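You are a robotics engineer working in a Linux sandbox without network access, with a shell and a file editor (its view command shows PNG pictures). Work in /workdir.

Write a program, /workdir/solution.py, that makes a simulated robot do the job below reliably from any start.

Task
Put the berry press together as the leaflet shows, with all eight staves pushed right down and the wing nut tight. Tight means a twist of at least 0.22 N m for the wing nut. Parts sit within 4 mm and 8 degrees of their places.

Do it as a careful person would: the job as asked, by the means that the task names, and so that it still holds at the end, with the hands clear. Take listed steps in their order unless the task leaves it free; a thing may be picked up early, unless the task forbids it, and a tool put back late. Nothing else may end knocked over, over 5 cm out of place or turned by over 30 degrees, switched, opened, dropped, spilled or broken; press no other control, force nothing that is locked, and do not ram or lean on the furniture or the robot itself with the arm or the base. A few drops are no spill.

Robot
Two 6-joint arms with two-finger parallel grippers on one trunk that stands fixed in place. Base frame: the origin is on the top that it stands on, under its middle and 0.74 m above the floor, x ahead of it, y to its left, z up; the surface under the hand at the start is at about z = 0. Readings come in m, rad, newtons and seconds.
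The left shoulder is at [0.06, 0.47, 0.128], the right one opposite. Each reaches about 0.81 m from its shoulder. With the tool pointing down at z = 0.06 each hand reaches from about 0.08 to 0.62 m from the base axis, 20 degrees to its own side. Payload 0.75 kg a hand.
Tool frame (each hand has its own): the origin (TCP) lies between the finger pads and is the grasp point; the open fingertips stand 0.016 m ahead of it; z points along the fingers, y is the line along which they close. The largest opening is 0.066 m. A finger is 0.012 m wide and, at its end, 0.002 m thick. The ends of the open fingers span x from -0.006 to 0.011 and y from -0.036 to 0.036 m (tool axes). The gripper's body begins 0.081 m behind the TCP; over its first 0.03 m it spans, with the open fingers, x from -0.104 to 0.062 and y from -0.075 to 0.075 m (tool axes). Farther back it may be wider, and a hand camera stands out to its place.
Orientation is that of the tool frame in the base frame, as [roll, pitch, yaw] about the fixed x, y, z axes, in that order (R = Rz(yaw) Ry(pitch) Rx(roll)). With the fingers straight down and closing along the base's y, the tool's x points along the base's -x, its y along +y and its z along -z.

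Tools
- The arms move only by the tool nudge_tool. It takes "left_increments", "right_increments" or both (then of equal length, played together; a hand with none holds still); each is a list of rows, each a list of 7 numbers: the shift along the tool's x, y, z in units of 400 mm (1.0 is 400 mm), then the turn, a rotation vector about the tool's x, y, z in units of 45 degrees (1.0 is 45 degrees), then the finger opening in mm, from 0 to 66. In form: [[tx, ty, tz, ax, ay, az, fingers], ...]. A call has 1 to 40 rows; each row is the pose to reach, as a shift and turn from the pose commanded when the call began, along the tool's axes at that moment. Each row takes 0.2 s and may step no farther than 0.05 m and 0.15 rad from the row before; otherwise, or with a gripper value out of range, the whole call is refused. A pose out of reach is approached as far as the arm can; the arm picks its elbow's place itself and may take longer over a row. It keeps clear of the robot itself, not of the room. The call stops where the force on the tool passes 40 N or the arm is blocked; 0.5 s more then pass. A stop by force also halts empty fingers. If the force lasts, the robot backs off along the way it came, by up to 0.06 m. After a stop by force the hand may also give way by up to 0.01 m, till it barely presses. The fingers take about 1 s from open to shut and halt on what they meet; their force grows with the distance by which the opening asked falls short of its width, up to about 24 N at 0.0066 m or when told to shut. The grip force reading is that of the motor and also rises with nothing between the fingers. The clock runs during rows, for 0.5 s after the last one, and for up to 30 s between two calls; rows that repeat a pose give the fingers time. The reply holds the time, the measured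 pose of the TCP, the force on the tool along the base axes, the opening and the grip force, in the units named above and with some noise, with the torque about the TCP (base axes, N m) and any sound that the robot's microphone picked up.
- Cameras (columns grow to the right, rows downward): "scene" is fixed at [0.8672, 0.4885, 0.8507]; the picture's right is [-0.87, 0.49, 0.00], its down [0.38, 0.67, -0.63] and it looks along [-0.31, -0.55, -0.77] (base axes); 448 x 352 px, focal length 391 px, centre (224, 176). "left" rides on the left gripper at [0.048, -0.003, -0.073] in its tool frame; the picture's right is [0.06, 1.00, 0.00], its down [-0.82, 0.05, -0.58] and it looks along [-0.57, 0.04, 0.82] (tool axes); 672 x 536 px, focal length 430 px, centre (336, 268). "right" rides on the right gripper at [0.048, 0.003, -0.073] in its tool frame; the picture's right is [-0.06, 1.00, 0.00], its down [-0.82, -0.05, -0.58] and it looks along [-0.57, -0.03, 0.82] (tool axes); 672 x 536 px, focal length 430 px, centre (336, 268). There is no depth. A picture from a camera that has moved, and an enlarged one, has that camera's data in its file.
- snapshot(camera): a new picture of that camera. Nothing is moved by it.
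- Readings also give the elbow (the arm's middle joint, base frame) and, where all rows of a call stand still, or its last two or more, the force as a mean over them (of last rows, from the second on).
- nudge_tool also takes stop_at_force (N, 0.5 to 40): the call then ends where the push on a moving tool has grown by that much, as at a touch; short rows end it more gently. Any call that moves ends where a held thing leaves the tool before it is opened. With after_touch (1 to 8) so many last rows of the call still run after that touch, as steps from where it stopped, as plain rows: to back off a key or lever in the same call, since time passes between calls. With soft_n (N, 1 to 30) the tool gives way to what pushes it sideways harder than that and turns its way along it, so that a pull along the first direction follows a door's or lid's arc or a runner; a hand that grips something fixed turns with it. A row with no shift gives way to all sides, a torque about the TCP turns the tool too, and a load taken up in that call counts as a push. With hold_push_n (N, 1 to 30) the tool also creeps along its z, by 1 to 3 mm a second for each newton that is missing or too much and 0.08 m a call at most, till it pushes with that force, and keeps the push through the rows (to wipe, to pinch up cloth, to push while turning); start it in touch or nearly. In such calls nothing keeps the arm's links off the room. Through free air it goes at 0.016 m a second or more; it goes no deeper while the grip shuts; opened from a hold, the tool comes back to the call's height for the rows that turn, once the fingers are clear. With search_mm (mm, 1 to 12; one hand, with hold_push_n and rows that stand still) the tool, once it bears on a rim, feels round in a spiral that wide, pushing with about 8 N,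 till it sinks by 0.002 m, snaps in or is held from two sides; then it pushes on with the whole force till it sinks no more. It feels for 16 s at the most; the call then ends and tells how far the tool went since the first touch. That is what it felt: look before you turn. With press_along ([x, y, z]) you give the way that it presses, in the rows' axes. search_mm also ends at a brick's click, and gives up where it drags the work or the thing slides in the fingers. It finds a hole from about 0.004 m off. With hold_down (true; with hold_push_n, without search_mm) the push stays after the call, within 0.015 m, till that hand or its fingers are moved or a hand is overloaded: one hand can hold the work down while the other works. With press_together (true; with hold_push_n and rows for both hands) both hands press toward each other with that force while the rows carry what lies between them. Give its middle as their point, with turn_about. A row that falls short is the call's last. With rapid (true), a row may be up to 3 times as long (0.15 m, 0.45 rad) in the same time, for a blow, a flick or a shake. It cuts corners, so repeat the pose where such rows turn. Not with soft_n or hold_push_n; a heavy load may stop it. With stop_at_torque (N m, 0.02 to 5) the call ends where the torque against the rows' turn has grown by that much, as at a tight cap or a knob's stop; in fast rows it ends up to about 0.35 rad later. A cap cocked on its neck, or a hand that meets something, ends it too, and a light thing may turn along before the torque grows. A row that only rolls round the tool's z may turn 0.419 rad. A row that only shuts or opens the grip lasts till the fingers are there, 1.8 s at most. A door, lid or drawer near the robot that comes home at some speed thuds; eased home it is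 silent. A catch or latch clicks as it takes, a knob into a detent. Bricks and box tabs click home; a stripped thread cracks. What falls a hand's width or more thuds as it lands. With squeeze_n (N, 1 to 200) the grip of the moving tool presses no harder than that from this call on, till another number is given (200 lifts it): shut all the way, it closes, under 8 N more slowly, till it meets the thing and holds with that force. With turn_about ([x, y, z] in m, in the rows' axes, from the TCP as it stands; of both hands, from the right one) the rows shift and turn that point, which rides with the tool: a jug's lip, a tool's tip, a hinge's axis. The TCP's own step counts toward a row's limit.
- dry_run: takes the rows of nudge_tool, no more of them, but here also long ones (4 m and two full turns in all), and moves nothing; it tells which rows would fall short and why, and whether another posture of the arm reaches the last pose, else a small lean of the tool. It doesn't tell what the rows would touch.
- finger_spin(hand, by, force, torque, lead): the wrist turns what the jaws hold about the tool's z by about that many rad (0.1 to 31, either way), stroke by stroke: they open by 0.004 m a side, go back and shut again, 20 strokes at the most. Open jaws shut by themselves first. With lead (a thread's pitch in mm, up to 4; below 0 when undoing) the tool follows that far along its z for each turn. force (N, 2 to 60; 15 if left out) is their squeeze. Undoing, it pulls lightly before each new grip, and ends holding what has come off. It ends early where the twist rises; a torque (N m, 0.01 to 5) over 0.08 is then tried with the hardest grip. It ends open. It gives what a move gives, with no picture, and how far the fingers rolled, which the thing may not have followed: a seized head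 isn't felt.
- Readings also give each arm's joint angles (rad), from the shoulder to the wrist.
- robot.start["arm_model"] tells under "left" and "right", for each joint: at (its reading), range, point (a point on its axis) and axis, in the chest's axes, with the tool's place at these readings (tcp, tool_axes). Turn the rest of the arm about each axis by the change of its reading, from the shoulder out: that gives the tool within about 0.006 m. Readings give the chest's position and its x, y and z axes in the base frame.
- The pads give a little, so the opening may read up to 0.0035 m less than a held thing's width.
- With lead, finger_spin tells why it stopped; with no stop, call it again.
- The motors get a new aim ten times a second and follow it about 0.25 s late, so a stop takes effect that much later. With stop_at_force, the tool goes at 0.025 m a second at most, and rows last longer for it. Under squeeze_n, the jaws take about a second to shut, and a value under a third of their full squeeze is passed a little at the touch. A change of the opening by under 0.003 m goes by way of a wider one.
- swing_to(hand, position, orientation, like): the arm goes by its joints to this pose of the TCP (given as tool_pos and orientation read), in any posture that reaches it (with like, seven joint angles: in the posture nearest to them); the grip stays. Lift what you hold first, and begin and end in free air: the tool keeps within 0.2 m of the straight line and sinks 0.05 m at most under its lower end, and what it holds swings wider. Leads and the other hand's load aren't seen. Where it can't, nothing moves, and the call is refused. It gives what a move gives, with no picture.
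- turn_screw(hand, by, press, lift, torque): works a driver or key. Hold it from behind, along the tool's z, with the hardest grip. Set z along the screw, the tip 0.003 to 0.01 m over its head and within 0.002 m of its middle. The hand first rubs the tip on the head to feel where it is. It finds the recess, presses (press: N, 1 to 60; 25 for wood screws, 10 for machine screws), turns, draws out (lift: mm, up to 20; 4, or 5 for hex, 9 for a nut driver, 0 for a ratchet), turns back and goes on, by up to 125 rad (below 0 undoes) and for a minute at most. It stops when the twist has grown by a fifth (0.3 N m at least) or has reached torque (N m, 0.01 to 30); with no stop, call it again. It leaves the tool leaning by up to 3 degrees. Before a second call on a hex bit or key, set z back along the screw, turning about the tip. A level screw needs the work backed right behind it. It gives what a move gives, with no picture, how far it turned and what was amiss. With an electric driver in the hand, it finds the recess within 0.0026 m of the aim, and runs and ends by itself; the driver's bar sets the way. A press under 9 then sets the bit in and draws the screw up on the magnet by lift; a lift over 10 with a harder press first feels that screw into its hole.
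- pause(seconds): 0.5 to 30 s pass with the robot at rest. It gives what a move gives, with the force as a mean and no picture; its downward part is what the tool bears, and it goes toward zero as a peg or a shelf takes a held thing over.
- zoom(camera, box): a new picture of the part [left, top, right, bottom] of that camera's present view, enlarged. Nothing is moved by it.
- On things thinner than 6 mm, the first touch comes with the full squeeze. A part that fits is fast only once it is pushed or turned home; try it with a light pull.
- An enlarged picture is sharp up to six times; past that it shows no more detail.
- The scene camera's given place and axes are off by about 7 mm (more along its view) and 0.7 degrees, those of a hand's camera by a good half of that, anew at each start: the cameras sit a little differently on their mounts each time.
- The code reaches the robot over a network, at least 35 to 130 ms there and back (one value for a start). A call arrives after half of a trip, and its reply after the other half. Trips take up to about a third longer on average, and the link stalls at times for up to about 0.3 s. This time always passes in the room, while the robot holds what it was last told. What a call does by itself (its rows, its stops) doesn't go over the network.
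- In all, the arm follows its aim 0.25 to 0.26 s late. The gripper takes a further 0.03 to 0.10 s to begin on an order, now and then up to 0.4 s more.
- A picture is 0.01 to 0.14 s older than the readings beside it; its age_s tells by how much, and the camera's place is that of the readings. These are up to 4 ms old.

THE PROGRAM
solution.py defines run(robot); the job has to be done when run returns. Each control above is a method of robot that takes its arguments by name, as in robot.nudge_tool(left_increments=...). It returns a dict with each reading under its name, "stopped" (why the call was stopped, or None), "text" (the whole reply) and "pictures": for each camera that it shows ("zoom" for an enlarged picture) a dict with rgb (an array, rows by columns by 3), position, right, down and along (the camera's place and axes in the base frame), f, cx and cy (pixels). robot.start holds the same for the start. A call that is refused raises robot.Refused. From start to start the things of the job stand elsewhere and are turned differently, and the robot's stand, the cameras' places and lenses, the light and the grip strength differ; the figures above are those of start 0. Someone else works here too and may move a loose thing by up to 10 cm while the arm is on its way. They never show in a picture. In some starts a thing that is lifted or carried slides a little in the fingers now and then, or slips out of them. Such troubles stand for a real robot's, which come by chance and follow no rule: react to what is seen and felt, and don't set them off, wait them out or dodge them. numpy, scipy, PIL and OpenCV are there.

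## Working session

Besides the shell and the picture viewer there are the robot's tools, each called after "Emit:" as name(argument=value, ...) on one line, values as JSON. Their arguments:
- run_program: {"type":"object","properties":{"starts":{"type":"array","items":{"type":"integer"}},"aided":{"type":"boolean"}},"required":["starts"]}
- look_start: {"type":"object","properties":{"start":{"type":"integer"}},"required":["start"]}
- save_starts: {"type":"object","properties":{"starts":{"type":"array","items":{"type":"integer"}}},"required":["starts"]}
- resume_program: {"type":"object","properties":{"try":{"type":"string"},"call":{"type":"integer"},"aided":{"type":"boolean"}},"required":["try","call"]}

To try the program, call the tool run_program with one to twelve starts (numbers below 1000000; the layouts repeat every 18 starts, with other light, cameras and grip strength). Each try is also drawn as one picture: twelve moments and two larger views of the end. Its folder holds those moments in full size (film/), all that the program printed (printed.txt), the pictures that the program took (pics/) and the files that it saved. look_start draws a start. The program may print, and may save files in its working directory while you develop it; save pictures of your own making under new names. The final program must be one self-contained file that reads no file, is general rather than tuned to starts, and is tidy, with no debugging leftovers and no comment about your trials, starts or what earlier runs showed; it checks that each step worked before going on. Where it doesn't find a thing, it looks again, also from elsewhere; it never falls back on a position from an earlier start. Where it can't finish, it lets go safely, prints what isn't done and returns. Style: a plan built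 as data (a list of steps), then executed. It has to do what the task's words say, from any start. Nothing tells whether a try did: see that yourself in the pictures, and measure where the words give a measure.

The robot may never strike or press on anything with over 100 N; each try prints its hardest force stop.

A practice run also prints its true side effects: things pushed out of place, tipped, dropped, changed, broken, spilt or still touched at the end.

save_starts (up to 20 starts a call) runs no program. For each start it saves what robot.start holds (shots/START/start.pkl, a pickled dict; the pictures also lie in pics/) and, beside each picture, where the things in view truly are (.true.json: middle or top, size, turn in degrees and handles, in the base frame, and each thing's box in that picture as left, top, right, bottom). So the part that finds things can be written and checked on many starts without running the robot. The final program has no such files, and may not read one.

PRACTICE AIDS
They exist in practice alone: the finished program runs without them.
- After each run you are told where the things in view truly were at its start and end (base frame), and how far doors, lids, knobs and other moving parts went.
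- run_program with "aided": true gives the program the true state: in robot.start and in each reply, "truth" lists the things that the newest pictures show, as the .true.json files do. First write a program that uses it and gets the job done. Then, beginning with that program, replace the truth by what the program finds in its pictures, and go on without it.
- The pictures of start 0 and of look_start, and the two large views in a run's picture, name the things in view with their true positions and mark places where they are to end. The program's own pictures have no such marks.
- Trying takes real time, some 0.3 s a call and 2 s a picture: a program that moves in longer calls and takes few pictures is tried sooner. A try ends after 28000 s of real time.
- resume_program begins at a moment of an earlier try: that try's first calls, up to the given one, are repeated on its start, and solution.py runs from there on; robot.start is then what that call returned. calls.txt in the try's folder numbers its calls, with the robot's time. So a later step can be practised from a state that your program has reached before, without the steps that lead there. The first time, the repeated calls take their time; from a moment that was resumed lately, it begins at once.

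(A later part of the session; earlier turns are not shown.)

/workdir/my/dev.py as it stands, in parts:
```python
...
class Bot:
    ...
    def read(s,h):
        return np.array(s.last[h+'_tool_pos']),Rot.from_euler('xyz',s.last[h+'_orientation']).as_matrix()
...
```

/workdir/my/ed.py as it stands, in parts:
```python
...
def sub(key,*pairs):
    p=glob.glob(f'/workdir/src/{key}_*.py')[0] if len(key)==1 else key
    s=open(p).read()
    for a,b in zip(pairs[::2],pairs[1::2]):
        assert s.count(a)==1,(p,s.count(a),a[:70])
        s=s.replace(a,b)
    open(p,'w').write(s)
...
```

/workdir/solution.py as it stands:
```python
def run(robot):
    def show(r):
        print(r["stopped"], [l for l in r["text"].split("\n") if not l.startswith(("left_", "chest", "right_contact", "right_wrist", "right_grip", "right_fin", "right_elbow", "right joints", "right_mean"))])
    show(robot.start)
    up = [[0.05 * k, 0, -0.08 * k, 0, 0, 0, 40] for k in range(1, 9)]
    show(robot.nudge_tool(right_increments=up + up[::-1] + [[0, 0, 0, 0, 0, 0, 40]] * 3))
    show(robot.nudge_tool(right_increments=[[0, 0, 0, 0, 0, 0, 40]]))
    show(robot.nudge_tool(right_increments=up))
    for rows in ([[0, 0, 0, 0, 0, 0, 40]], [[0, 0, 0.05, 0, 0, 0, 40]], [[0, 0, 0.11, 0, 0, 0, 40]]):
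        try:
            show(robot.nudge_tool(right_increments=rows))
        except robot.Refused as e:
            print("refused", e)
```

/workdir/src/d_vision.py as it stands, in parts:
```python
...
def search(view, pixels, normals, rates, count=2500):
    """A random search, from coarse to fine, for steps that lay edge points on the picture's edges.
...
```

```bash
cd /workdir; python3 - <<'E'
import glob,re
for f in sorted(glob.glob('runs/0[23]*/log.txt')):
    L=open(f).read().split('\n')
    for i,l in enumerate(L):
        if 'nudge_tool' in l and 'left the tool' in l:
            o='r' if '(left hand)' in l else 'l'
            n=[re.sub(' +',' ',m)[:95] for m in L[i:] if re.search(r'\]   %s \d+ rows'%o,m)][:1]
            print(f.split('/')[1],n)
E
cat my/ed.py; cat src/e_*.py | sed -n 1,95p
```

```text
020_start42 ['[58 136] l 17 rows at [432. 215. 216.] err [ 1.6 0.8 -1.2] 0.2° dq [-4. 7. -7. 1. 3. -1.] w66.2']
021_start26 ['[98 252] r 24 rows at [ 310. -499. 279.] err [-0.4 0.9 0.7] 0.6° dq [ 7. -3. 0. -5. 0. 16.] w24']
021_start26 ['[337 781] l 14 rows at [432. 326. 215.] err [ 0.4 -0. -1.3] 0.2° dq [ 0. 4. -1. -1. 0. -1.] w45']
024_start44 ['[160 386] r 22 rows at [ 310. -499. 279.] err [-0.3 1.2 1.2] 0.4° dq [ 9. 2. -6. -6. 8. 8.] w17']
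024_start64 ['[123 320] r 21 rows at [ 311. -497. 278.] err [0.7 3.1 0.4] 0.9° dq [ 24. -2. 1. -15. -4. 19.] ']
024_start64 ['[364 671] r 22 rows at [ 309. -497. 277.] err [-1.3 2.7 -1.3] 0.7° dq [ 20. -7. 10. -13. -5. 15']
025_start41 ['[102 245] l 14 rows at [414. 406. 85.] err [-1.1 0.7 -1.5] 0.5° dq [-2. 2. 3. 2. 1. 4.] w45.9']
025_start41 ['[413 962] r 27 rows at [384. -42. 84.] err [ 0.2 -2. -3. ] 0.5° dq [-4. 2. 6. 4. -1. -6.] w52.1']
026_start53 ['[83 241] r 16 rows at [ 310. -501. 279.] err [ 0.4 -0.8 0.6] 0.8° dq [ -2. -7. 4. -1. -11. -2.]']
026_start56 ['[110 308] r 23 rows at [ 309. -498. 280.] err [-1.6 1.9 1.7] 0.7° dq [ 16. -5. -1. -11. 6. 18.]']
026_start56 ['[269 696] r 18 rows at [ 309. -496. 281.] err [-0.9 3.5 2.5] 0.9° dq [ 25. -6. -3. -15. 5. 20.]']
026_start57 ['[93 225] l 16 rows at [413. 292. 86.] err [ 0.3 1.1 -1. ] 0.5° dq [-1. 4. -2. -5. 3. -3.] w46.0']
026_start59 ['[282 632] r 22 rows at [ 310. -500. 278.] err [ 0.3 0.3 -0.1] 0.8° dq [ 11. 0. -0. -13. -1. 12.']
032_start63 ['[402 800] l 20 rows at [605. 281. 89.] err [-0.1 0. 0.4] 0.1° dq [ 1. 3. -6. -1. 6. -0.] w44.0']
import glob
def sub(key,*pairs):
    p=glob.glob(f'/workdir/src/{key}_*.py')[0] if len(key)==1 else key
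    s=open(p).read()
    for a,b in zip(pairs[::2],pairs[1::2]):
        assert s.count(a)==1,(p,s.count(a),a[:70])
        s=s.replace(a,b)
    open(p,'w').write(s)
def between(key,start,end,new):
    p=glob.glob(f'/workdir/src/{key}_*.py')[0] if len(key)==1 else key
    s=open(p).read(); assert s.count(start)==1,(s.count(start),start)
    i=s.index(start); j=s.index(end,i+len(start)) if end else len(s)
    open(p,'w').write(s[:i]+new+s[j:])


# ---------------------------------------------------------------- what is known, and how well

class Belief:
    """One Kalman filter over the errors of the arms, the cameras and the things."""

    def __init__(self):
        self.spread, self.members = np.zeros((0, 0)), []

    def add(self, member, spread):
        start = len(self.spread)
        self.spread = np.pad(self.spread, (0, len(spread)))
        self.spread[start:, start:] = spread
        self.members.append(member)
        return slice(start, len(self.spread))

    def blank(self):
        return np.zeros((6, len(self.spread)))

    def redefine(self, span, rates, noise):
        """The errors in span become rates @ errors, plus new noise."""
        mixed = rates @ self.spread
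        self.spread[span], self.spread[:, span] = mixed, mixed.T
        self.spread[span, span] = mixed @ rates.T + noise

    def absorb(self, rates, before, step, after):
        """Takes in that rates @ errors, with the spread before, turned out as step with the spread after."""
        gain = np.linalg.solve(before, rates @ self.spread).T
        self.spread -= gain @ (before - after) @ gain.T
        self.spread = (self.spread + self.spread.T) / 2
        change = gain @ step
        for member in self.members:
            member.correct(change[member.span])

    def measure(self, rates, value, deviations):
        before = rates @ self.spread @ rates.T + np.diag(np.square(deviations))
        self.absorb(rates, before, value, 0 * before)


class Frame:
    """A pose that is known roughly, in the base frame or riding on a parent."""

    def __init__(self, belief, parent, local, spread):
        self.belief, self.parent, self.local = belief, parent, local
        self.span = belief.add(self, spread)

    def correct(self, change):
        self.local = nudged(self.local, change)

    @property
    def pose(self):
        return self.local if self.parent is None else self.parent.pose @ self.local

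    @property
    def position(self):
        return self.pose[:3, 3]

    def parent_axes(self):
        return np.eye(6) if self.parent is None else np.kron(np.eye(2), self.parent.pose[:3, :3])

    def rates_on(self, parent):
        """How a point here would move with the belief's errors if it rode on parent."""
        return self.belief.blank() if parent is None else carry(parent.pose[:3, 3], self.position) @ parent.rates()

    def rates(self):
        rates = self.rates_on(self.parent)
        rates[:, self.span] += self.parent_axes()
        return rates

    def put(self, T, spread, parent=None):
        """Forgets the old pose: it is at T, with that spread (base axes) against the parent."""
        self.parent, self.local = parent, T if parent is None else inv(parent.pose) @ T
        self.belief.redefine(self.span, self.belief.blank(), 0)
        self.loosen(spread)

    def attach(self, parent):
        T, rates = self.pose, self.rates() - self.rates_on(parent)
        self.parent, self.local = parent, T if parent is None else inv(parent.pose) @ T
        self.belief.redefine(self.span, self.parent_axes().T @ rates, 0)

    def loosen(self, spread):
        self.belief.spread[self.span, self.span] += self.parent_axes().T @ spread @ self.parent_axes()


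class Thing(Frame):
    def __init__(self, belief, kind):
        super().__init__(belief, None, np.eye(4), np.zeros((6, 6)))
        self.kind, self.shape = kind, kind.shape
        self.seen = self.found = self.fitted = self.propped = False
        self.left_at = []

    @property
    def body(self):
        return self.shape, self.pose
```

```bash
cd /workdir && ls src my && wc -l src/*.py && cat my/ed.py my/build.sh && cat src/a_*.py && cat src/g_*.py
```

```text
my:
__pycache__
a.png
b.png
b1.png
build.sh
cad.py
cal.pkl
cams.pkl
ck.py
conf.json
dev.py
dg.py
e1.py
e2.py
e20.py
e21.py
e22.py
e23.py
e24.py
e25.py
e26.py
e3.py
e4.py
e5.py
e6.py
ed.py
ent.py
final_a.py
kin.py
lay.py
leaf.png
lg.sh
m1.txt
m2.txt
mc.py
mc1.txt
mc2.txt
mock.py
mont.py
probe.py
scenes0.png
scenes1.png
slips.py
sv.py
t1.py
t10.py
t11.py
t12.py
t13.py
t14.py
t15.py
t16.py
t17.py
t18.py
t19.py
t2.py
t20.py
t21.py
t22.py
t23.py
t24.py
t25.py
t26.py
t27.py
t28.py
t29.py
t3.py
t30.py
t31.py
t32.py
t33.py
t34.py
t35.py
t36.py
t37.py
t38.py
t39.py
t4.py
t40.py
t41.py
t42.py
t43.py
t5.py
t6.py
t7.py
t8.py
t9.py
tail.py
top.py
vis.py
x1.py
x2.py
x3.py

src:
a_geometry.py
b_shapes.py
c_parts.py
d_vision.py
e_belief.py
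f_finding.py
g_arm.py
h_world.py
i_grasps.py
j_handling.py
k_assembly.py
l_plan.py
   130 src/a_geometry.py
   119 src/b_shapes.py
   220 src/c_parts.py
   237 src/d_vision.py
    95 src/e_belief.py
   208 src/f_finding.py
   281 src/g_arm.py
   254 src/h_world.py
   206 src/i_grasps.py
   249 src/j_handling.py
   776 src/k_assembly.py
    50 src/l_plan.py
  2825 total
import glob
def sub(key,*pairs):
    p=glob.glob(f'/workdir/src/{key}_*.py')[0] if len(key)==1 else key
    s=open(p).read()
    for a,b in zip(pairs[::2],pairs[1::2]):
        assert s.count(a)==1,(p,s.count(a),a[:70])
        s=s.replace(a,b)
    open(p,'w').write(s)
def between(key,start,end,new):
    p=glob.glob(f'/workdir/src/{key}_*.py')[0] if len(key)==1 else key
    s=open(p).read(); assert s.count(start)==1,(s.count(start),start)
    i=s.index(start); j=s.index(end,i+len(start)) if end else len(s)
    open(p,'w').write(s[:i]+new+s[j:])
#!/bin/bash
cd /workdir; cat src/*.py > solution.py
if [ "$1" != final ]; then cat my/tail.py >> solution.py; echo "$1" > my/conf.json; fi
OMP_NUM_THREADS=1 python3 -c "exec(open('solution.py').read())"
"""Puts the berry press together with two arms.

The parts are found by fitting their edges to the pictures, and one joint belief holds the errors of the arms, the
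cameras and the parts. One hand, the builder, fits every part; the other, the helper, hands it the staves and brings
what lies out of its reach. The plan is a list of steps, each with its own check (see make_plan and run, at the end).
"""
import functools
import itertools
from collections.abc import Callable
from contextlib import suppress
from dataclasses import dataclass, replace
from types import SimpleNamespace

import cv2
import numpy as np
from scipy.spatial import ConvexHull, KDTree
from scipy.spatial.transform import Rotation

cv2.setNumThreads(1)

MM = 0.001
DEG = np.pi / 180
EX, EY, EZ = np.eye(3)


class Trouble(Exception):
    """A step did not go as planned."""


class Slip(Trouble):
    """A thing has left the fingers."""


# ---------------------------------------------------------------- poses (4 x 4 matrices)

def rot(vector):
    return cv2.Rodrigues(np.array(vector, float))[0]


def rotvec(matrix):
    if np.trace(matrix[:3, :3]) < 0:
        return Rotation.from_matrix(matrix[:3, :3]).as_rotvec()
    sine = np.array([matrix[2, 1] - matrix[1, 2], matrix[0, 2] - matrix[2, 0], matrix[1, 0] - matrix[0, 1]]) / 2
    return sine / np.sinc(np.arctan2(norm(sine), (np.trace(matrix[:3, :3]) - 1) / 2) / np.pi)


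def pose(position=(0, 0, 0), axes=None):
    T = np.eye(4)
    T[:3, 3] = position
    if axes is not None:
        T[:3, :3] = axes[:3, :3]
    return T


def shift(x=0.0, y=0.0, z=0.0):
    return pose((x, y, z))


def turn(axis, angle):
    return pose(axes=rot(np.asarray(axis, float) * angle))


def inv(T):
    return pose(-T[:3, :3].T @ T[:3, 3], T[:3, :3].T)


def apply(T, points):
    return np.asarray(points) @ T[:3, :3].T + T[:3, 3]


def nudged(T, step):
    """T shifted by step[:3] and turned about its own origin by step[3:], both in the outer frame's axes."""
    return pose(T[:3, 3] + step[:3], rot(step[3:]) @ T[:3, :3])


def step_between(A, B):
    """The step with nudged(A, step) == B."""
    return np.concatenate([B[:3, 3] - A[:3, 3], rotvec(B[:3, :3] @ A[:3, :3].T)])


def moved(T, offset):
    return pose(T[:3, 3] + offset, T)


def norm(v):
    return float(np.linalg.norm(v))


def unit(v):
    v = np.asarray(v, float)
    return v / np.maximum(np.linalg.norm(v, axis=-1, keepdims=True), 1e-12)


def skew(v):
    return np.array([[0, -v[2], v[1]], [v[2], 0, -v[0]], [-v[1], v[0], 0]])


def cross(a, b):
    return skew(a) @ b


def carry(origin, new_origin):
    """Turns a small step about one point into the same step about another."""
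    matrix = np.eye(6)
    matrix[:3, 3:] = skew(origin - new_origin)
    return matrix


def wrap(angle, period=2 * np.pi):
    return (angle + period / 2) % period - period / 2


def heading_of(v):
    return float(np.arctan2(v[1], v[0]))


def angle_between(a, b):
    return float(np.arccos(np.clip(unit(a) @ unit(b), -1, 1)))


def aligning(a, b):
    """The smallest rotation that takes direction a to direction b."""
    return rot(unit(cross(a, b)) * angle_between(a, b))


def spread_of(shifts, turns, axes=np.eye(3)):
    """The covariance of a step from standard deviations (m, rad) along the given axes."""
    root = np.zeros((6, 6))
    root[:3, :3], root[3:, 3:] = axes[:3, :3] * shifts, axes[:3, :3] * turns
    return root @ root.T


# ---------------------------------------------------------------- the arms

UPPER_ARM, FOREARM, HAND = np.hypot(0.06, 0.3), 0.3, 0.1997
JOINT_LOW = np.array([-2.9, -1.7, ELBOW_BEND + 0.18, -2.9, 0.2, -2.98])
JOINT_HIGH = np.array([2.9, 1.21, 2.9, 2.9, 2.12, 2.98])
SLIDING_LAG = np.array([3, 10, 8, 3, 4, 3]) * 1e-3
WOBBLE = spread_of(0.5 * MM, 0.15 * DEG)
WIDE_OPEN = 66 * MM
DOWN = np.diag([-1.0, 1.0, -1.0])


def linkage(shoulder, q):
    """The poses of the upper arm, the forearm and the tool, and the tool's Jacobian."""
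    side = np.sign(shoulder[1])
    base = rot(-side * q[0] * EZ)
    upper = pose(shoulder, base @ rot((q[1] + ELBOW_BEND) * EY))
    fore = pose(shoulder + UPPER_ARM * upper[:3, 2], base @ rot((q[1] + q[2]) * EY))
    rolled = fore[:3, :3] @ rot(-side * q[3] * EZ)
    axes = rolled @ rot(q[4] * EY) @ rot(-side * q[5] * EZ)
    wrist = fore[:3, 3] + FOREARM * fore[:3, 2]
    tool = pose(wrist + HAND * axes[:, 2], axes)
    hinges = np.array([-side * EZ, base[:, 1], base[:, 1], -side * fore[:3, 2], rolled[:, 1], -side * axes[:, 2]])
    levers = tool[:3, 3] - [shoulder, shoulder, fore[:3, 3], wrist, wrist, wrist]
    return upper, fore, tool, np.vstack([np.cross(hinges, levers).T, hinges.T])


def solve_joints(shoulder, T):
    """The joint angles, elbow up and wrist bent down, that put the tool at T; None if it is too far."""
    side = np.sign(shoulder[1])
    wrist = T[:3, 3] - HAND * T[:3, 2] - shoulder
    cosine = (wrist @ wrist - UPPER_ARM ** 2 - FOREARM ** 2) / (2 * UPPER_ARM * FOREARM)
    if abs(cosine) > 1:
        return None
    bend, heading = np.arccos(cosine), heading_of(wrist)
    lean = np.arctan2(norm(wrist[:2]), wrist[2]) - np.arctan2(FOREARM * np.sin(bend), UPPER_ARM + FOREARM * cosine)
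    rest = rot(-(lean + bend) * EY) @ rot(-heading * EZ) @ T[:3, :3]
    return np.array([-side * heading, lean - ELBOW_BEND, bend + ELBOW_BEND, -side * np.arctan2(rest[1, 2], rest[0, 2]),
                     np.arccos(np.clip(rest[2, 2], -1, 1)), -side * np.arctan2(rest[2, 1], -rest[2, 0])])


def burden(q):
    """How much of its own weight the arm bears at the shoulder and at the elbow, each up to 1."""
    return np.array([(np.sin(q[1] + ELBOW_BEND) + np.sin(q[1] + q[2])) / 2, np.sin(q[1] + q[2])])


def hand_bodies(T, opening):
    return [(FINGERS[side], T @ shift(y=side * opening / 2)) for side in (-1, 1)] + [(PALM, T)]


class Arm:
    """An arm with soft, sticky joints whose true pose is somewhat off its readings.

    Its errors in the belief: six joint offsets, a shift of its base, two sags, and a wobble that fades as it moves.
    """

    def __init__(self, robot, belief, name):
        self.robot, self.belief, self.name = robot, belief, name
        self.side = 1 if name == "left" else -1
        self.shoulder = np.array([0.06, 0.47 * self.side, 0.128])
        lasting = np.r_[np.array([1.3, 1.1, 1.3, 3, 2.6, 4]) * DEG, [3 * MM] * 3, [0.5 * DEG] * 2]
        self.errors, self.span = np.zeros(17), belief.add(self, np.diag(np.r_[lasting ** 2, np.diag(WOBBLE)]))
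        self.q = np.delete(robot.start[f"{name}_joint angles"], 2)
        self.read(robot.start)
        self.goal, self.command, self.in_step = self.q.copy(), self.q.copy(), False
        self.way, self.trim = np.ones(6, int), np.zeros((2, 6))
        self.opening, self.held, self.hold, self.fingers_seen = min(self.width, WIDE_OPEN), None, None, False
        self.source, self.balks = None, []
        self.mount = inv(self.as_read(self.q)) @ View.of(robot.start["pictures"][name]).camera
        self.camera = Frame(belief, self, self.mount, spread_of(np.array([4.2, 4.2, 6.5]) * MM, 0.45 * DEG, self.mount))

    # ---- where it is

    def correct(self, change):
        self.errors += change

    def offsets(self, q):
        return self.errors[:6] + np.r_[0, self.errors[9:11] * burden(q), 0, 0, 0]

    def as_read(self, q):
        return linkage(self.shoulder, q)[2]

    def pose_at(self, q):
        return nudged(moved(self.as_read(q + self.offsets(q)), self.errors[6:9]), self.errors[11:])

    @property
    def pose(self):
        return self.pose_at(self.q)

    @property
    def position(self):
        return self.pose[:3, 3]

    def rates(self):
        jacobian = linkage(self.shoulder, self.q + self.offsets(self.q))[3]
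        rates = self.belief.blank()
        rates[:, self.span] = np.c_[jacobian, np.eye(6, 3), jacobian[:, 1:3] * burden(self.q), np.eye(6)]
        return rates

    def joints_for(self, T, margin=0.0):
        """The readings at which the tool truly is at T, or None if it cannot get there."""
        q = solve_joints(self.shoulder, moved(nudged(T, -self.errors[11:]), -self.errors[6:9]))
        if q is None:
            return None
        q = q - self.offsets(q)
        q[5] = wrap(q[5])
        return q if np.all((q > JOINT_LOW + margin) & (q < JOINT_HIGH - margin / 4)) else None

    def must_reach(self, T):
        q = self.joints_for(T)
        if q is None:
            raise Trouble(f"the {self.name} arm cannot reach {T[:3, 3].round(3)}")
        return q

    def balks_near(self, point, distance):
        """How often the tool has failed to get to somewhere near a point."""
        return sum(norm(balk - point) < distance for balk in self.balks)

    def raised(self, q, height, straight=True):
        """Joint angles with the tool so much higher: straight up, drawn in as far as that takes, or from the shoulder."""
        T = self.pose_at(q)
        for inward in np.arange(0, 0.3, 0.01) if height and straight else ():
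            above = self.joints_for(moved(T, height * EZ + inward * unit((self.shoulder - T[:3, 3]) * [1, 1, 0])))
            if above is not None and abs(above[5] - q[5]) < 1:
                return above
        return np.clip(q + height * np.array([0, -2.2, 0, 0, 1.8, 0]), JOINT_LOW, JOINT_HIGH) if height else q

    def bodies(self, q=None, opening=None):
        q, opening = self.q if q is None else q, self.width if opening is None else opening
        return hand_bodies(self.pose_at(q), opening) + list(zip(LINKS, linkage(self.shoulder, q + self.offsets(q))))

    def read(self, reply):
        self.width = reply[f"{self.name}_gripper_width"]
        self.wrench = np.r_[reply[f"{self.name}_contact_force"], reply[f"{self.name}_wrist_torque"]]
        axes = Rotation.from_euler("xyz", reply[f"{self.name}_orientation"]).as_matrix()
        self.read_pose(pose(reply[f"{self.name}_tool_pos"], axes), np.delete(reply[f"{self.name}_joint angles"], 2))

    def read_pose(self, T, q):
        _, _, tool, jacobian = linkage(self.shoulder, q)
        weighted = jacobian.T * np.repeat([1, 0.05], 3)
        q = q + np.linalg.solve(weighted @ jacobian + 1e-3 * np.eye(6), weighted @ step_between(tool, T))
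        kept = np.exp(-norm(q - self.q) / 0.6 - 0.12 * min(1, norm(q - self.q) / 0.01))
        self.q = q
        self.errors[11:] *= kept
        span, rates = slice(self.span.stop - 6, self.span.stop), self.belief.blank()
        rates[:, span] = kept * np.eye(6)
        self.belief.redefine(span, rates, (1 - kept ** 2) * WOBBLE)

    def snapshot(self):
        view = View.of(self.robot.snapshot(camera=self.name)["pictures"][self.name])
        self.read_pose(view.camera @ inv(self.mount), self.q)
        view.camera = self.camera.pose
        return view

    # ---- how it moves

    def aim(self, goal):
        """The command that leaves the joints at goal when they arrive the way they last went."""
        sag = np.r_[0, [0.024, 0.006] * burden(goal), 0, 0.002, 0]
        return goal - sag + SLIDING_LAG * (2 * self.way - 1) + self.trim[self.way, range(6)]

    def send(self, commands, **options):
        """Plays joint commands as rows, in as few calls as it takes; returns the last reply."""
        commands = list(commands)
        while True:
            start, rows = self.as_read(self.command), []
            while commands and len(rows) < 40 and (not rows or norm(rows[-1][3:6]) < 3.4):
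                step = step_between(self.as_read(self.command), self.as_read(commands[0]))
                most = 0.4 if np.array_equal(self.command[:5], commands[0][:5]) else 0.14
                share = min(1, 0.047 / (norm(step[:3]) + 1e-9), most / (norm(step[3:]) + 1e-9))
                self.command = commands.pop(0) if share == 1 else self.command + (commands[0] - self.command) * min(share, 0.7)
                local = inv(start) @ self.as_read(self.command)
                rows.append([*(local[:3, 3] / 0.4).tolist(), *(rotvec(local) / (45 * DEG)).tolist(), round(self.opening / MM, 2)])
            reply = self.call("nudge_tool", **{f"{self.name}_increments": rows}, **options)
            if reply["stopped"]:
                self.lose_step()
            if self.held and (self.width < self.hold.width - 6 * MM or "left the tool" in (reply["stopped"] or "")):
                self.lose_hold()
            if reply["stopped"] and not options:
                raise Trouble(f"the {self.name} arm was stopped: {reply['stopped']}")
            if reply["stopped"] or not commands:
                return reply

    def call(self, control, **arguments):
        try:
            reply = getattr(self.robot, control)(**arguments)
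        except self.robot.Refused as refusal:
            raise Trouble(f"{control} was refused: {refusal}") from refusal
        self.read(reply)
        return reply

    def lose_step(self):
        """After a call that chose its own end, the command is known only roughly."""
        self.goal, self.in_step = self.q.copy(), False
        self.command = self.aim(self.goal)

    def lose_hold(self):
        thing, self.held = self.held, None
        thing.attach(None)
        thing.found = thing.fitted
        raise Slip(f"the {thing.kind.name} slipped out of the fingers")

    def regain_step(self):
        T = self.as_read(self.command)
        self.call("swing_to", hand=self.name, position=T[:3, 3].tolist(), like=np.insert(self.command, 2, 0).tolist(),
                  orientation=Rotation.from_matrix(T[:3, :3]).as_euler("xyz").tolist())
        self.in_step = True

    def follow(self, goals, free=True, **options):
        """Leads the joints through goals, one a row. A free run teaches how far they come to rest off their aim."""
        commands, run = [], np.zeros(6)
        for goal, ahead in zip(goals, [*goals[2:], goals[-1], goals[-1]]):
            way = np.where(np.abs(ahead - self.goal) > 1.5e-3, ahead > self.goal, self.way)
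            way = np.where(np.abs(goal - self.goal) > 1e-3, goal > self.goal, way)
            run = run * (way == self.way) + np.abs(goal - self.goal)
            self.way, self.goal = way, goal
            commands.append(self.aim(goal))
        reply = self.send(commands, **options)
        if free and self.in_step:
            error = np.clip(self.goal - self.q, -0.03, 0.03) * (run > 0.008)
            self.trim += 0.3 * error
            self.trim[self.way, range(6)] += 0.45 * error
        return reply

    def sweep(self, start, end, pace=0.04):
        """Goals along a straight way of the joints, easing in and out."""
        poses = [self.as_read(q) for q in np.linspace(start, end, 5)]
        steps = np.abs([step_between(a, b) for a, b in itertools.pairwise(poses)])
        length = 4 * max(max(norm(s[:3]) / pace, norm(s[3:]) / 0.135) for s in steps)
        strides = np.r_[0.4, 0.75, np.ones(max(0, int(np.ceil(length - 2.3)))), 0.75, 0.4] if length > 0.5 else np.ones(1)
        return [start + (end - start) * share for share in np.cumsum(strides) / strides.sum()]

    def line(self, start, end, pace=8 * MM):
        """Goals along a straight way of the tool."""
        step = step_between(start, end)
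        count = int(max(2, np.ceil(norm(step[:3]) / pace), np.ceil(norm(step[3:]) / 0.1)))
        return [self.must_reach(nudged(start, step * k / count)) for k in range(1, count + 1)]

    def onward(self, offset, pace=8 * MM):
        """Goals that carry on from the last one by an offset of the tool."""
        start = self.pose_at(self.goal)
        return self.line(start, moved(start, offset), pace)

    def run_up(self, T, direction, length=12 * MM):
        """Goals that come to T along a direction, with every joint sliding, as it must to end where it is told."""
        goal = self.must_reach(T)
        before = self.joints_for(moved(T, -length * direction))
        if before is None:
            before = 2 * goal - self.must_reach(moved(T, length * direction))
        lead = goal - before
        lead = np.where(lead < -1e-3, -1, 1) * np.maximum(np.abs(lead), 0.013)
        return [goal - lead * share for share in (1, 1, 0.7, 0.45, 0.2, 0, 0)]

    def miss(self, T, point, direction):
        """How far a point (in the tool's frame) lies sideways of where it would with the tool at T."""
        return norm(cross(apply(T, point) - apply(self.pose, point), direction))

    def settle(self, T, direction, point, tolerance, tries=2):
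        """Comes to T again and again until a point on the tool lies within a tolerance of its line."""
        for _ in range(tries):
            error = step_between(self.pose, T)
            if self.miss(T, point, direction) < tolerance and norm(error[:3]) < 3 * MM and norm(error[3:]) < 1.2 * DEG:
                return
            goals = self.run_up(T, direction)
            self.follow(self.sweep(self.goal, goals[0], 0.015) + goals[1:])

    def roll_to(self, angle):
        """Turns the last joint alone."""
        angles = np.linspace(self.goal[5], angle, 2 + int(abs(angle - self.goal[5]) / 0.36))[1:]
        self.follow([np.r_[self.goal[:5], a] for a in (*angles, angle, angle)], free=False)

    def relax(self):
        """Stops pushing: the command comes back to where the joints are."""
        self.goal = self.q.copy()
        calm = self.aim(self.goal) - SLIDING_LAG * (2 * self.way - 1)
        self.send(np.linspace(self.command, calm, 4)[1:])

    def set_opening(self, opening):
        self.opening = float(np.clip(opening, 0, WIDE_OPEN))
        self.send([self.command])
```

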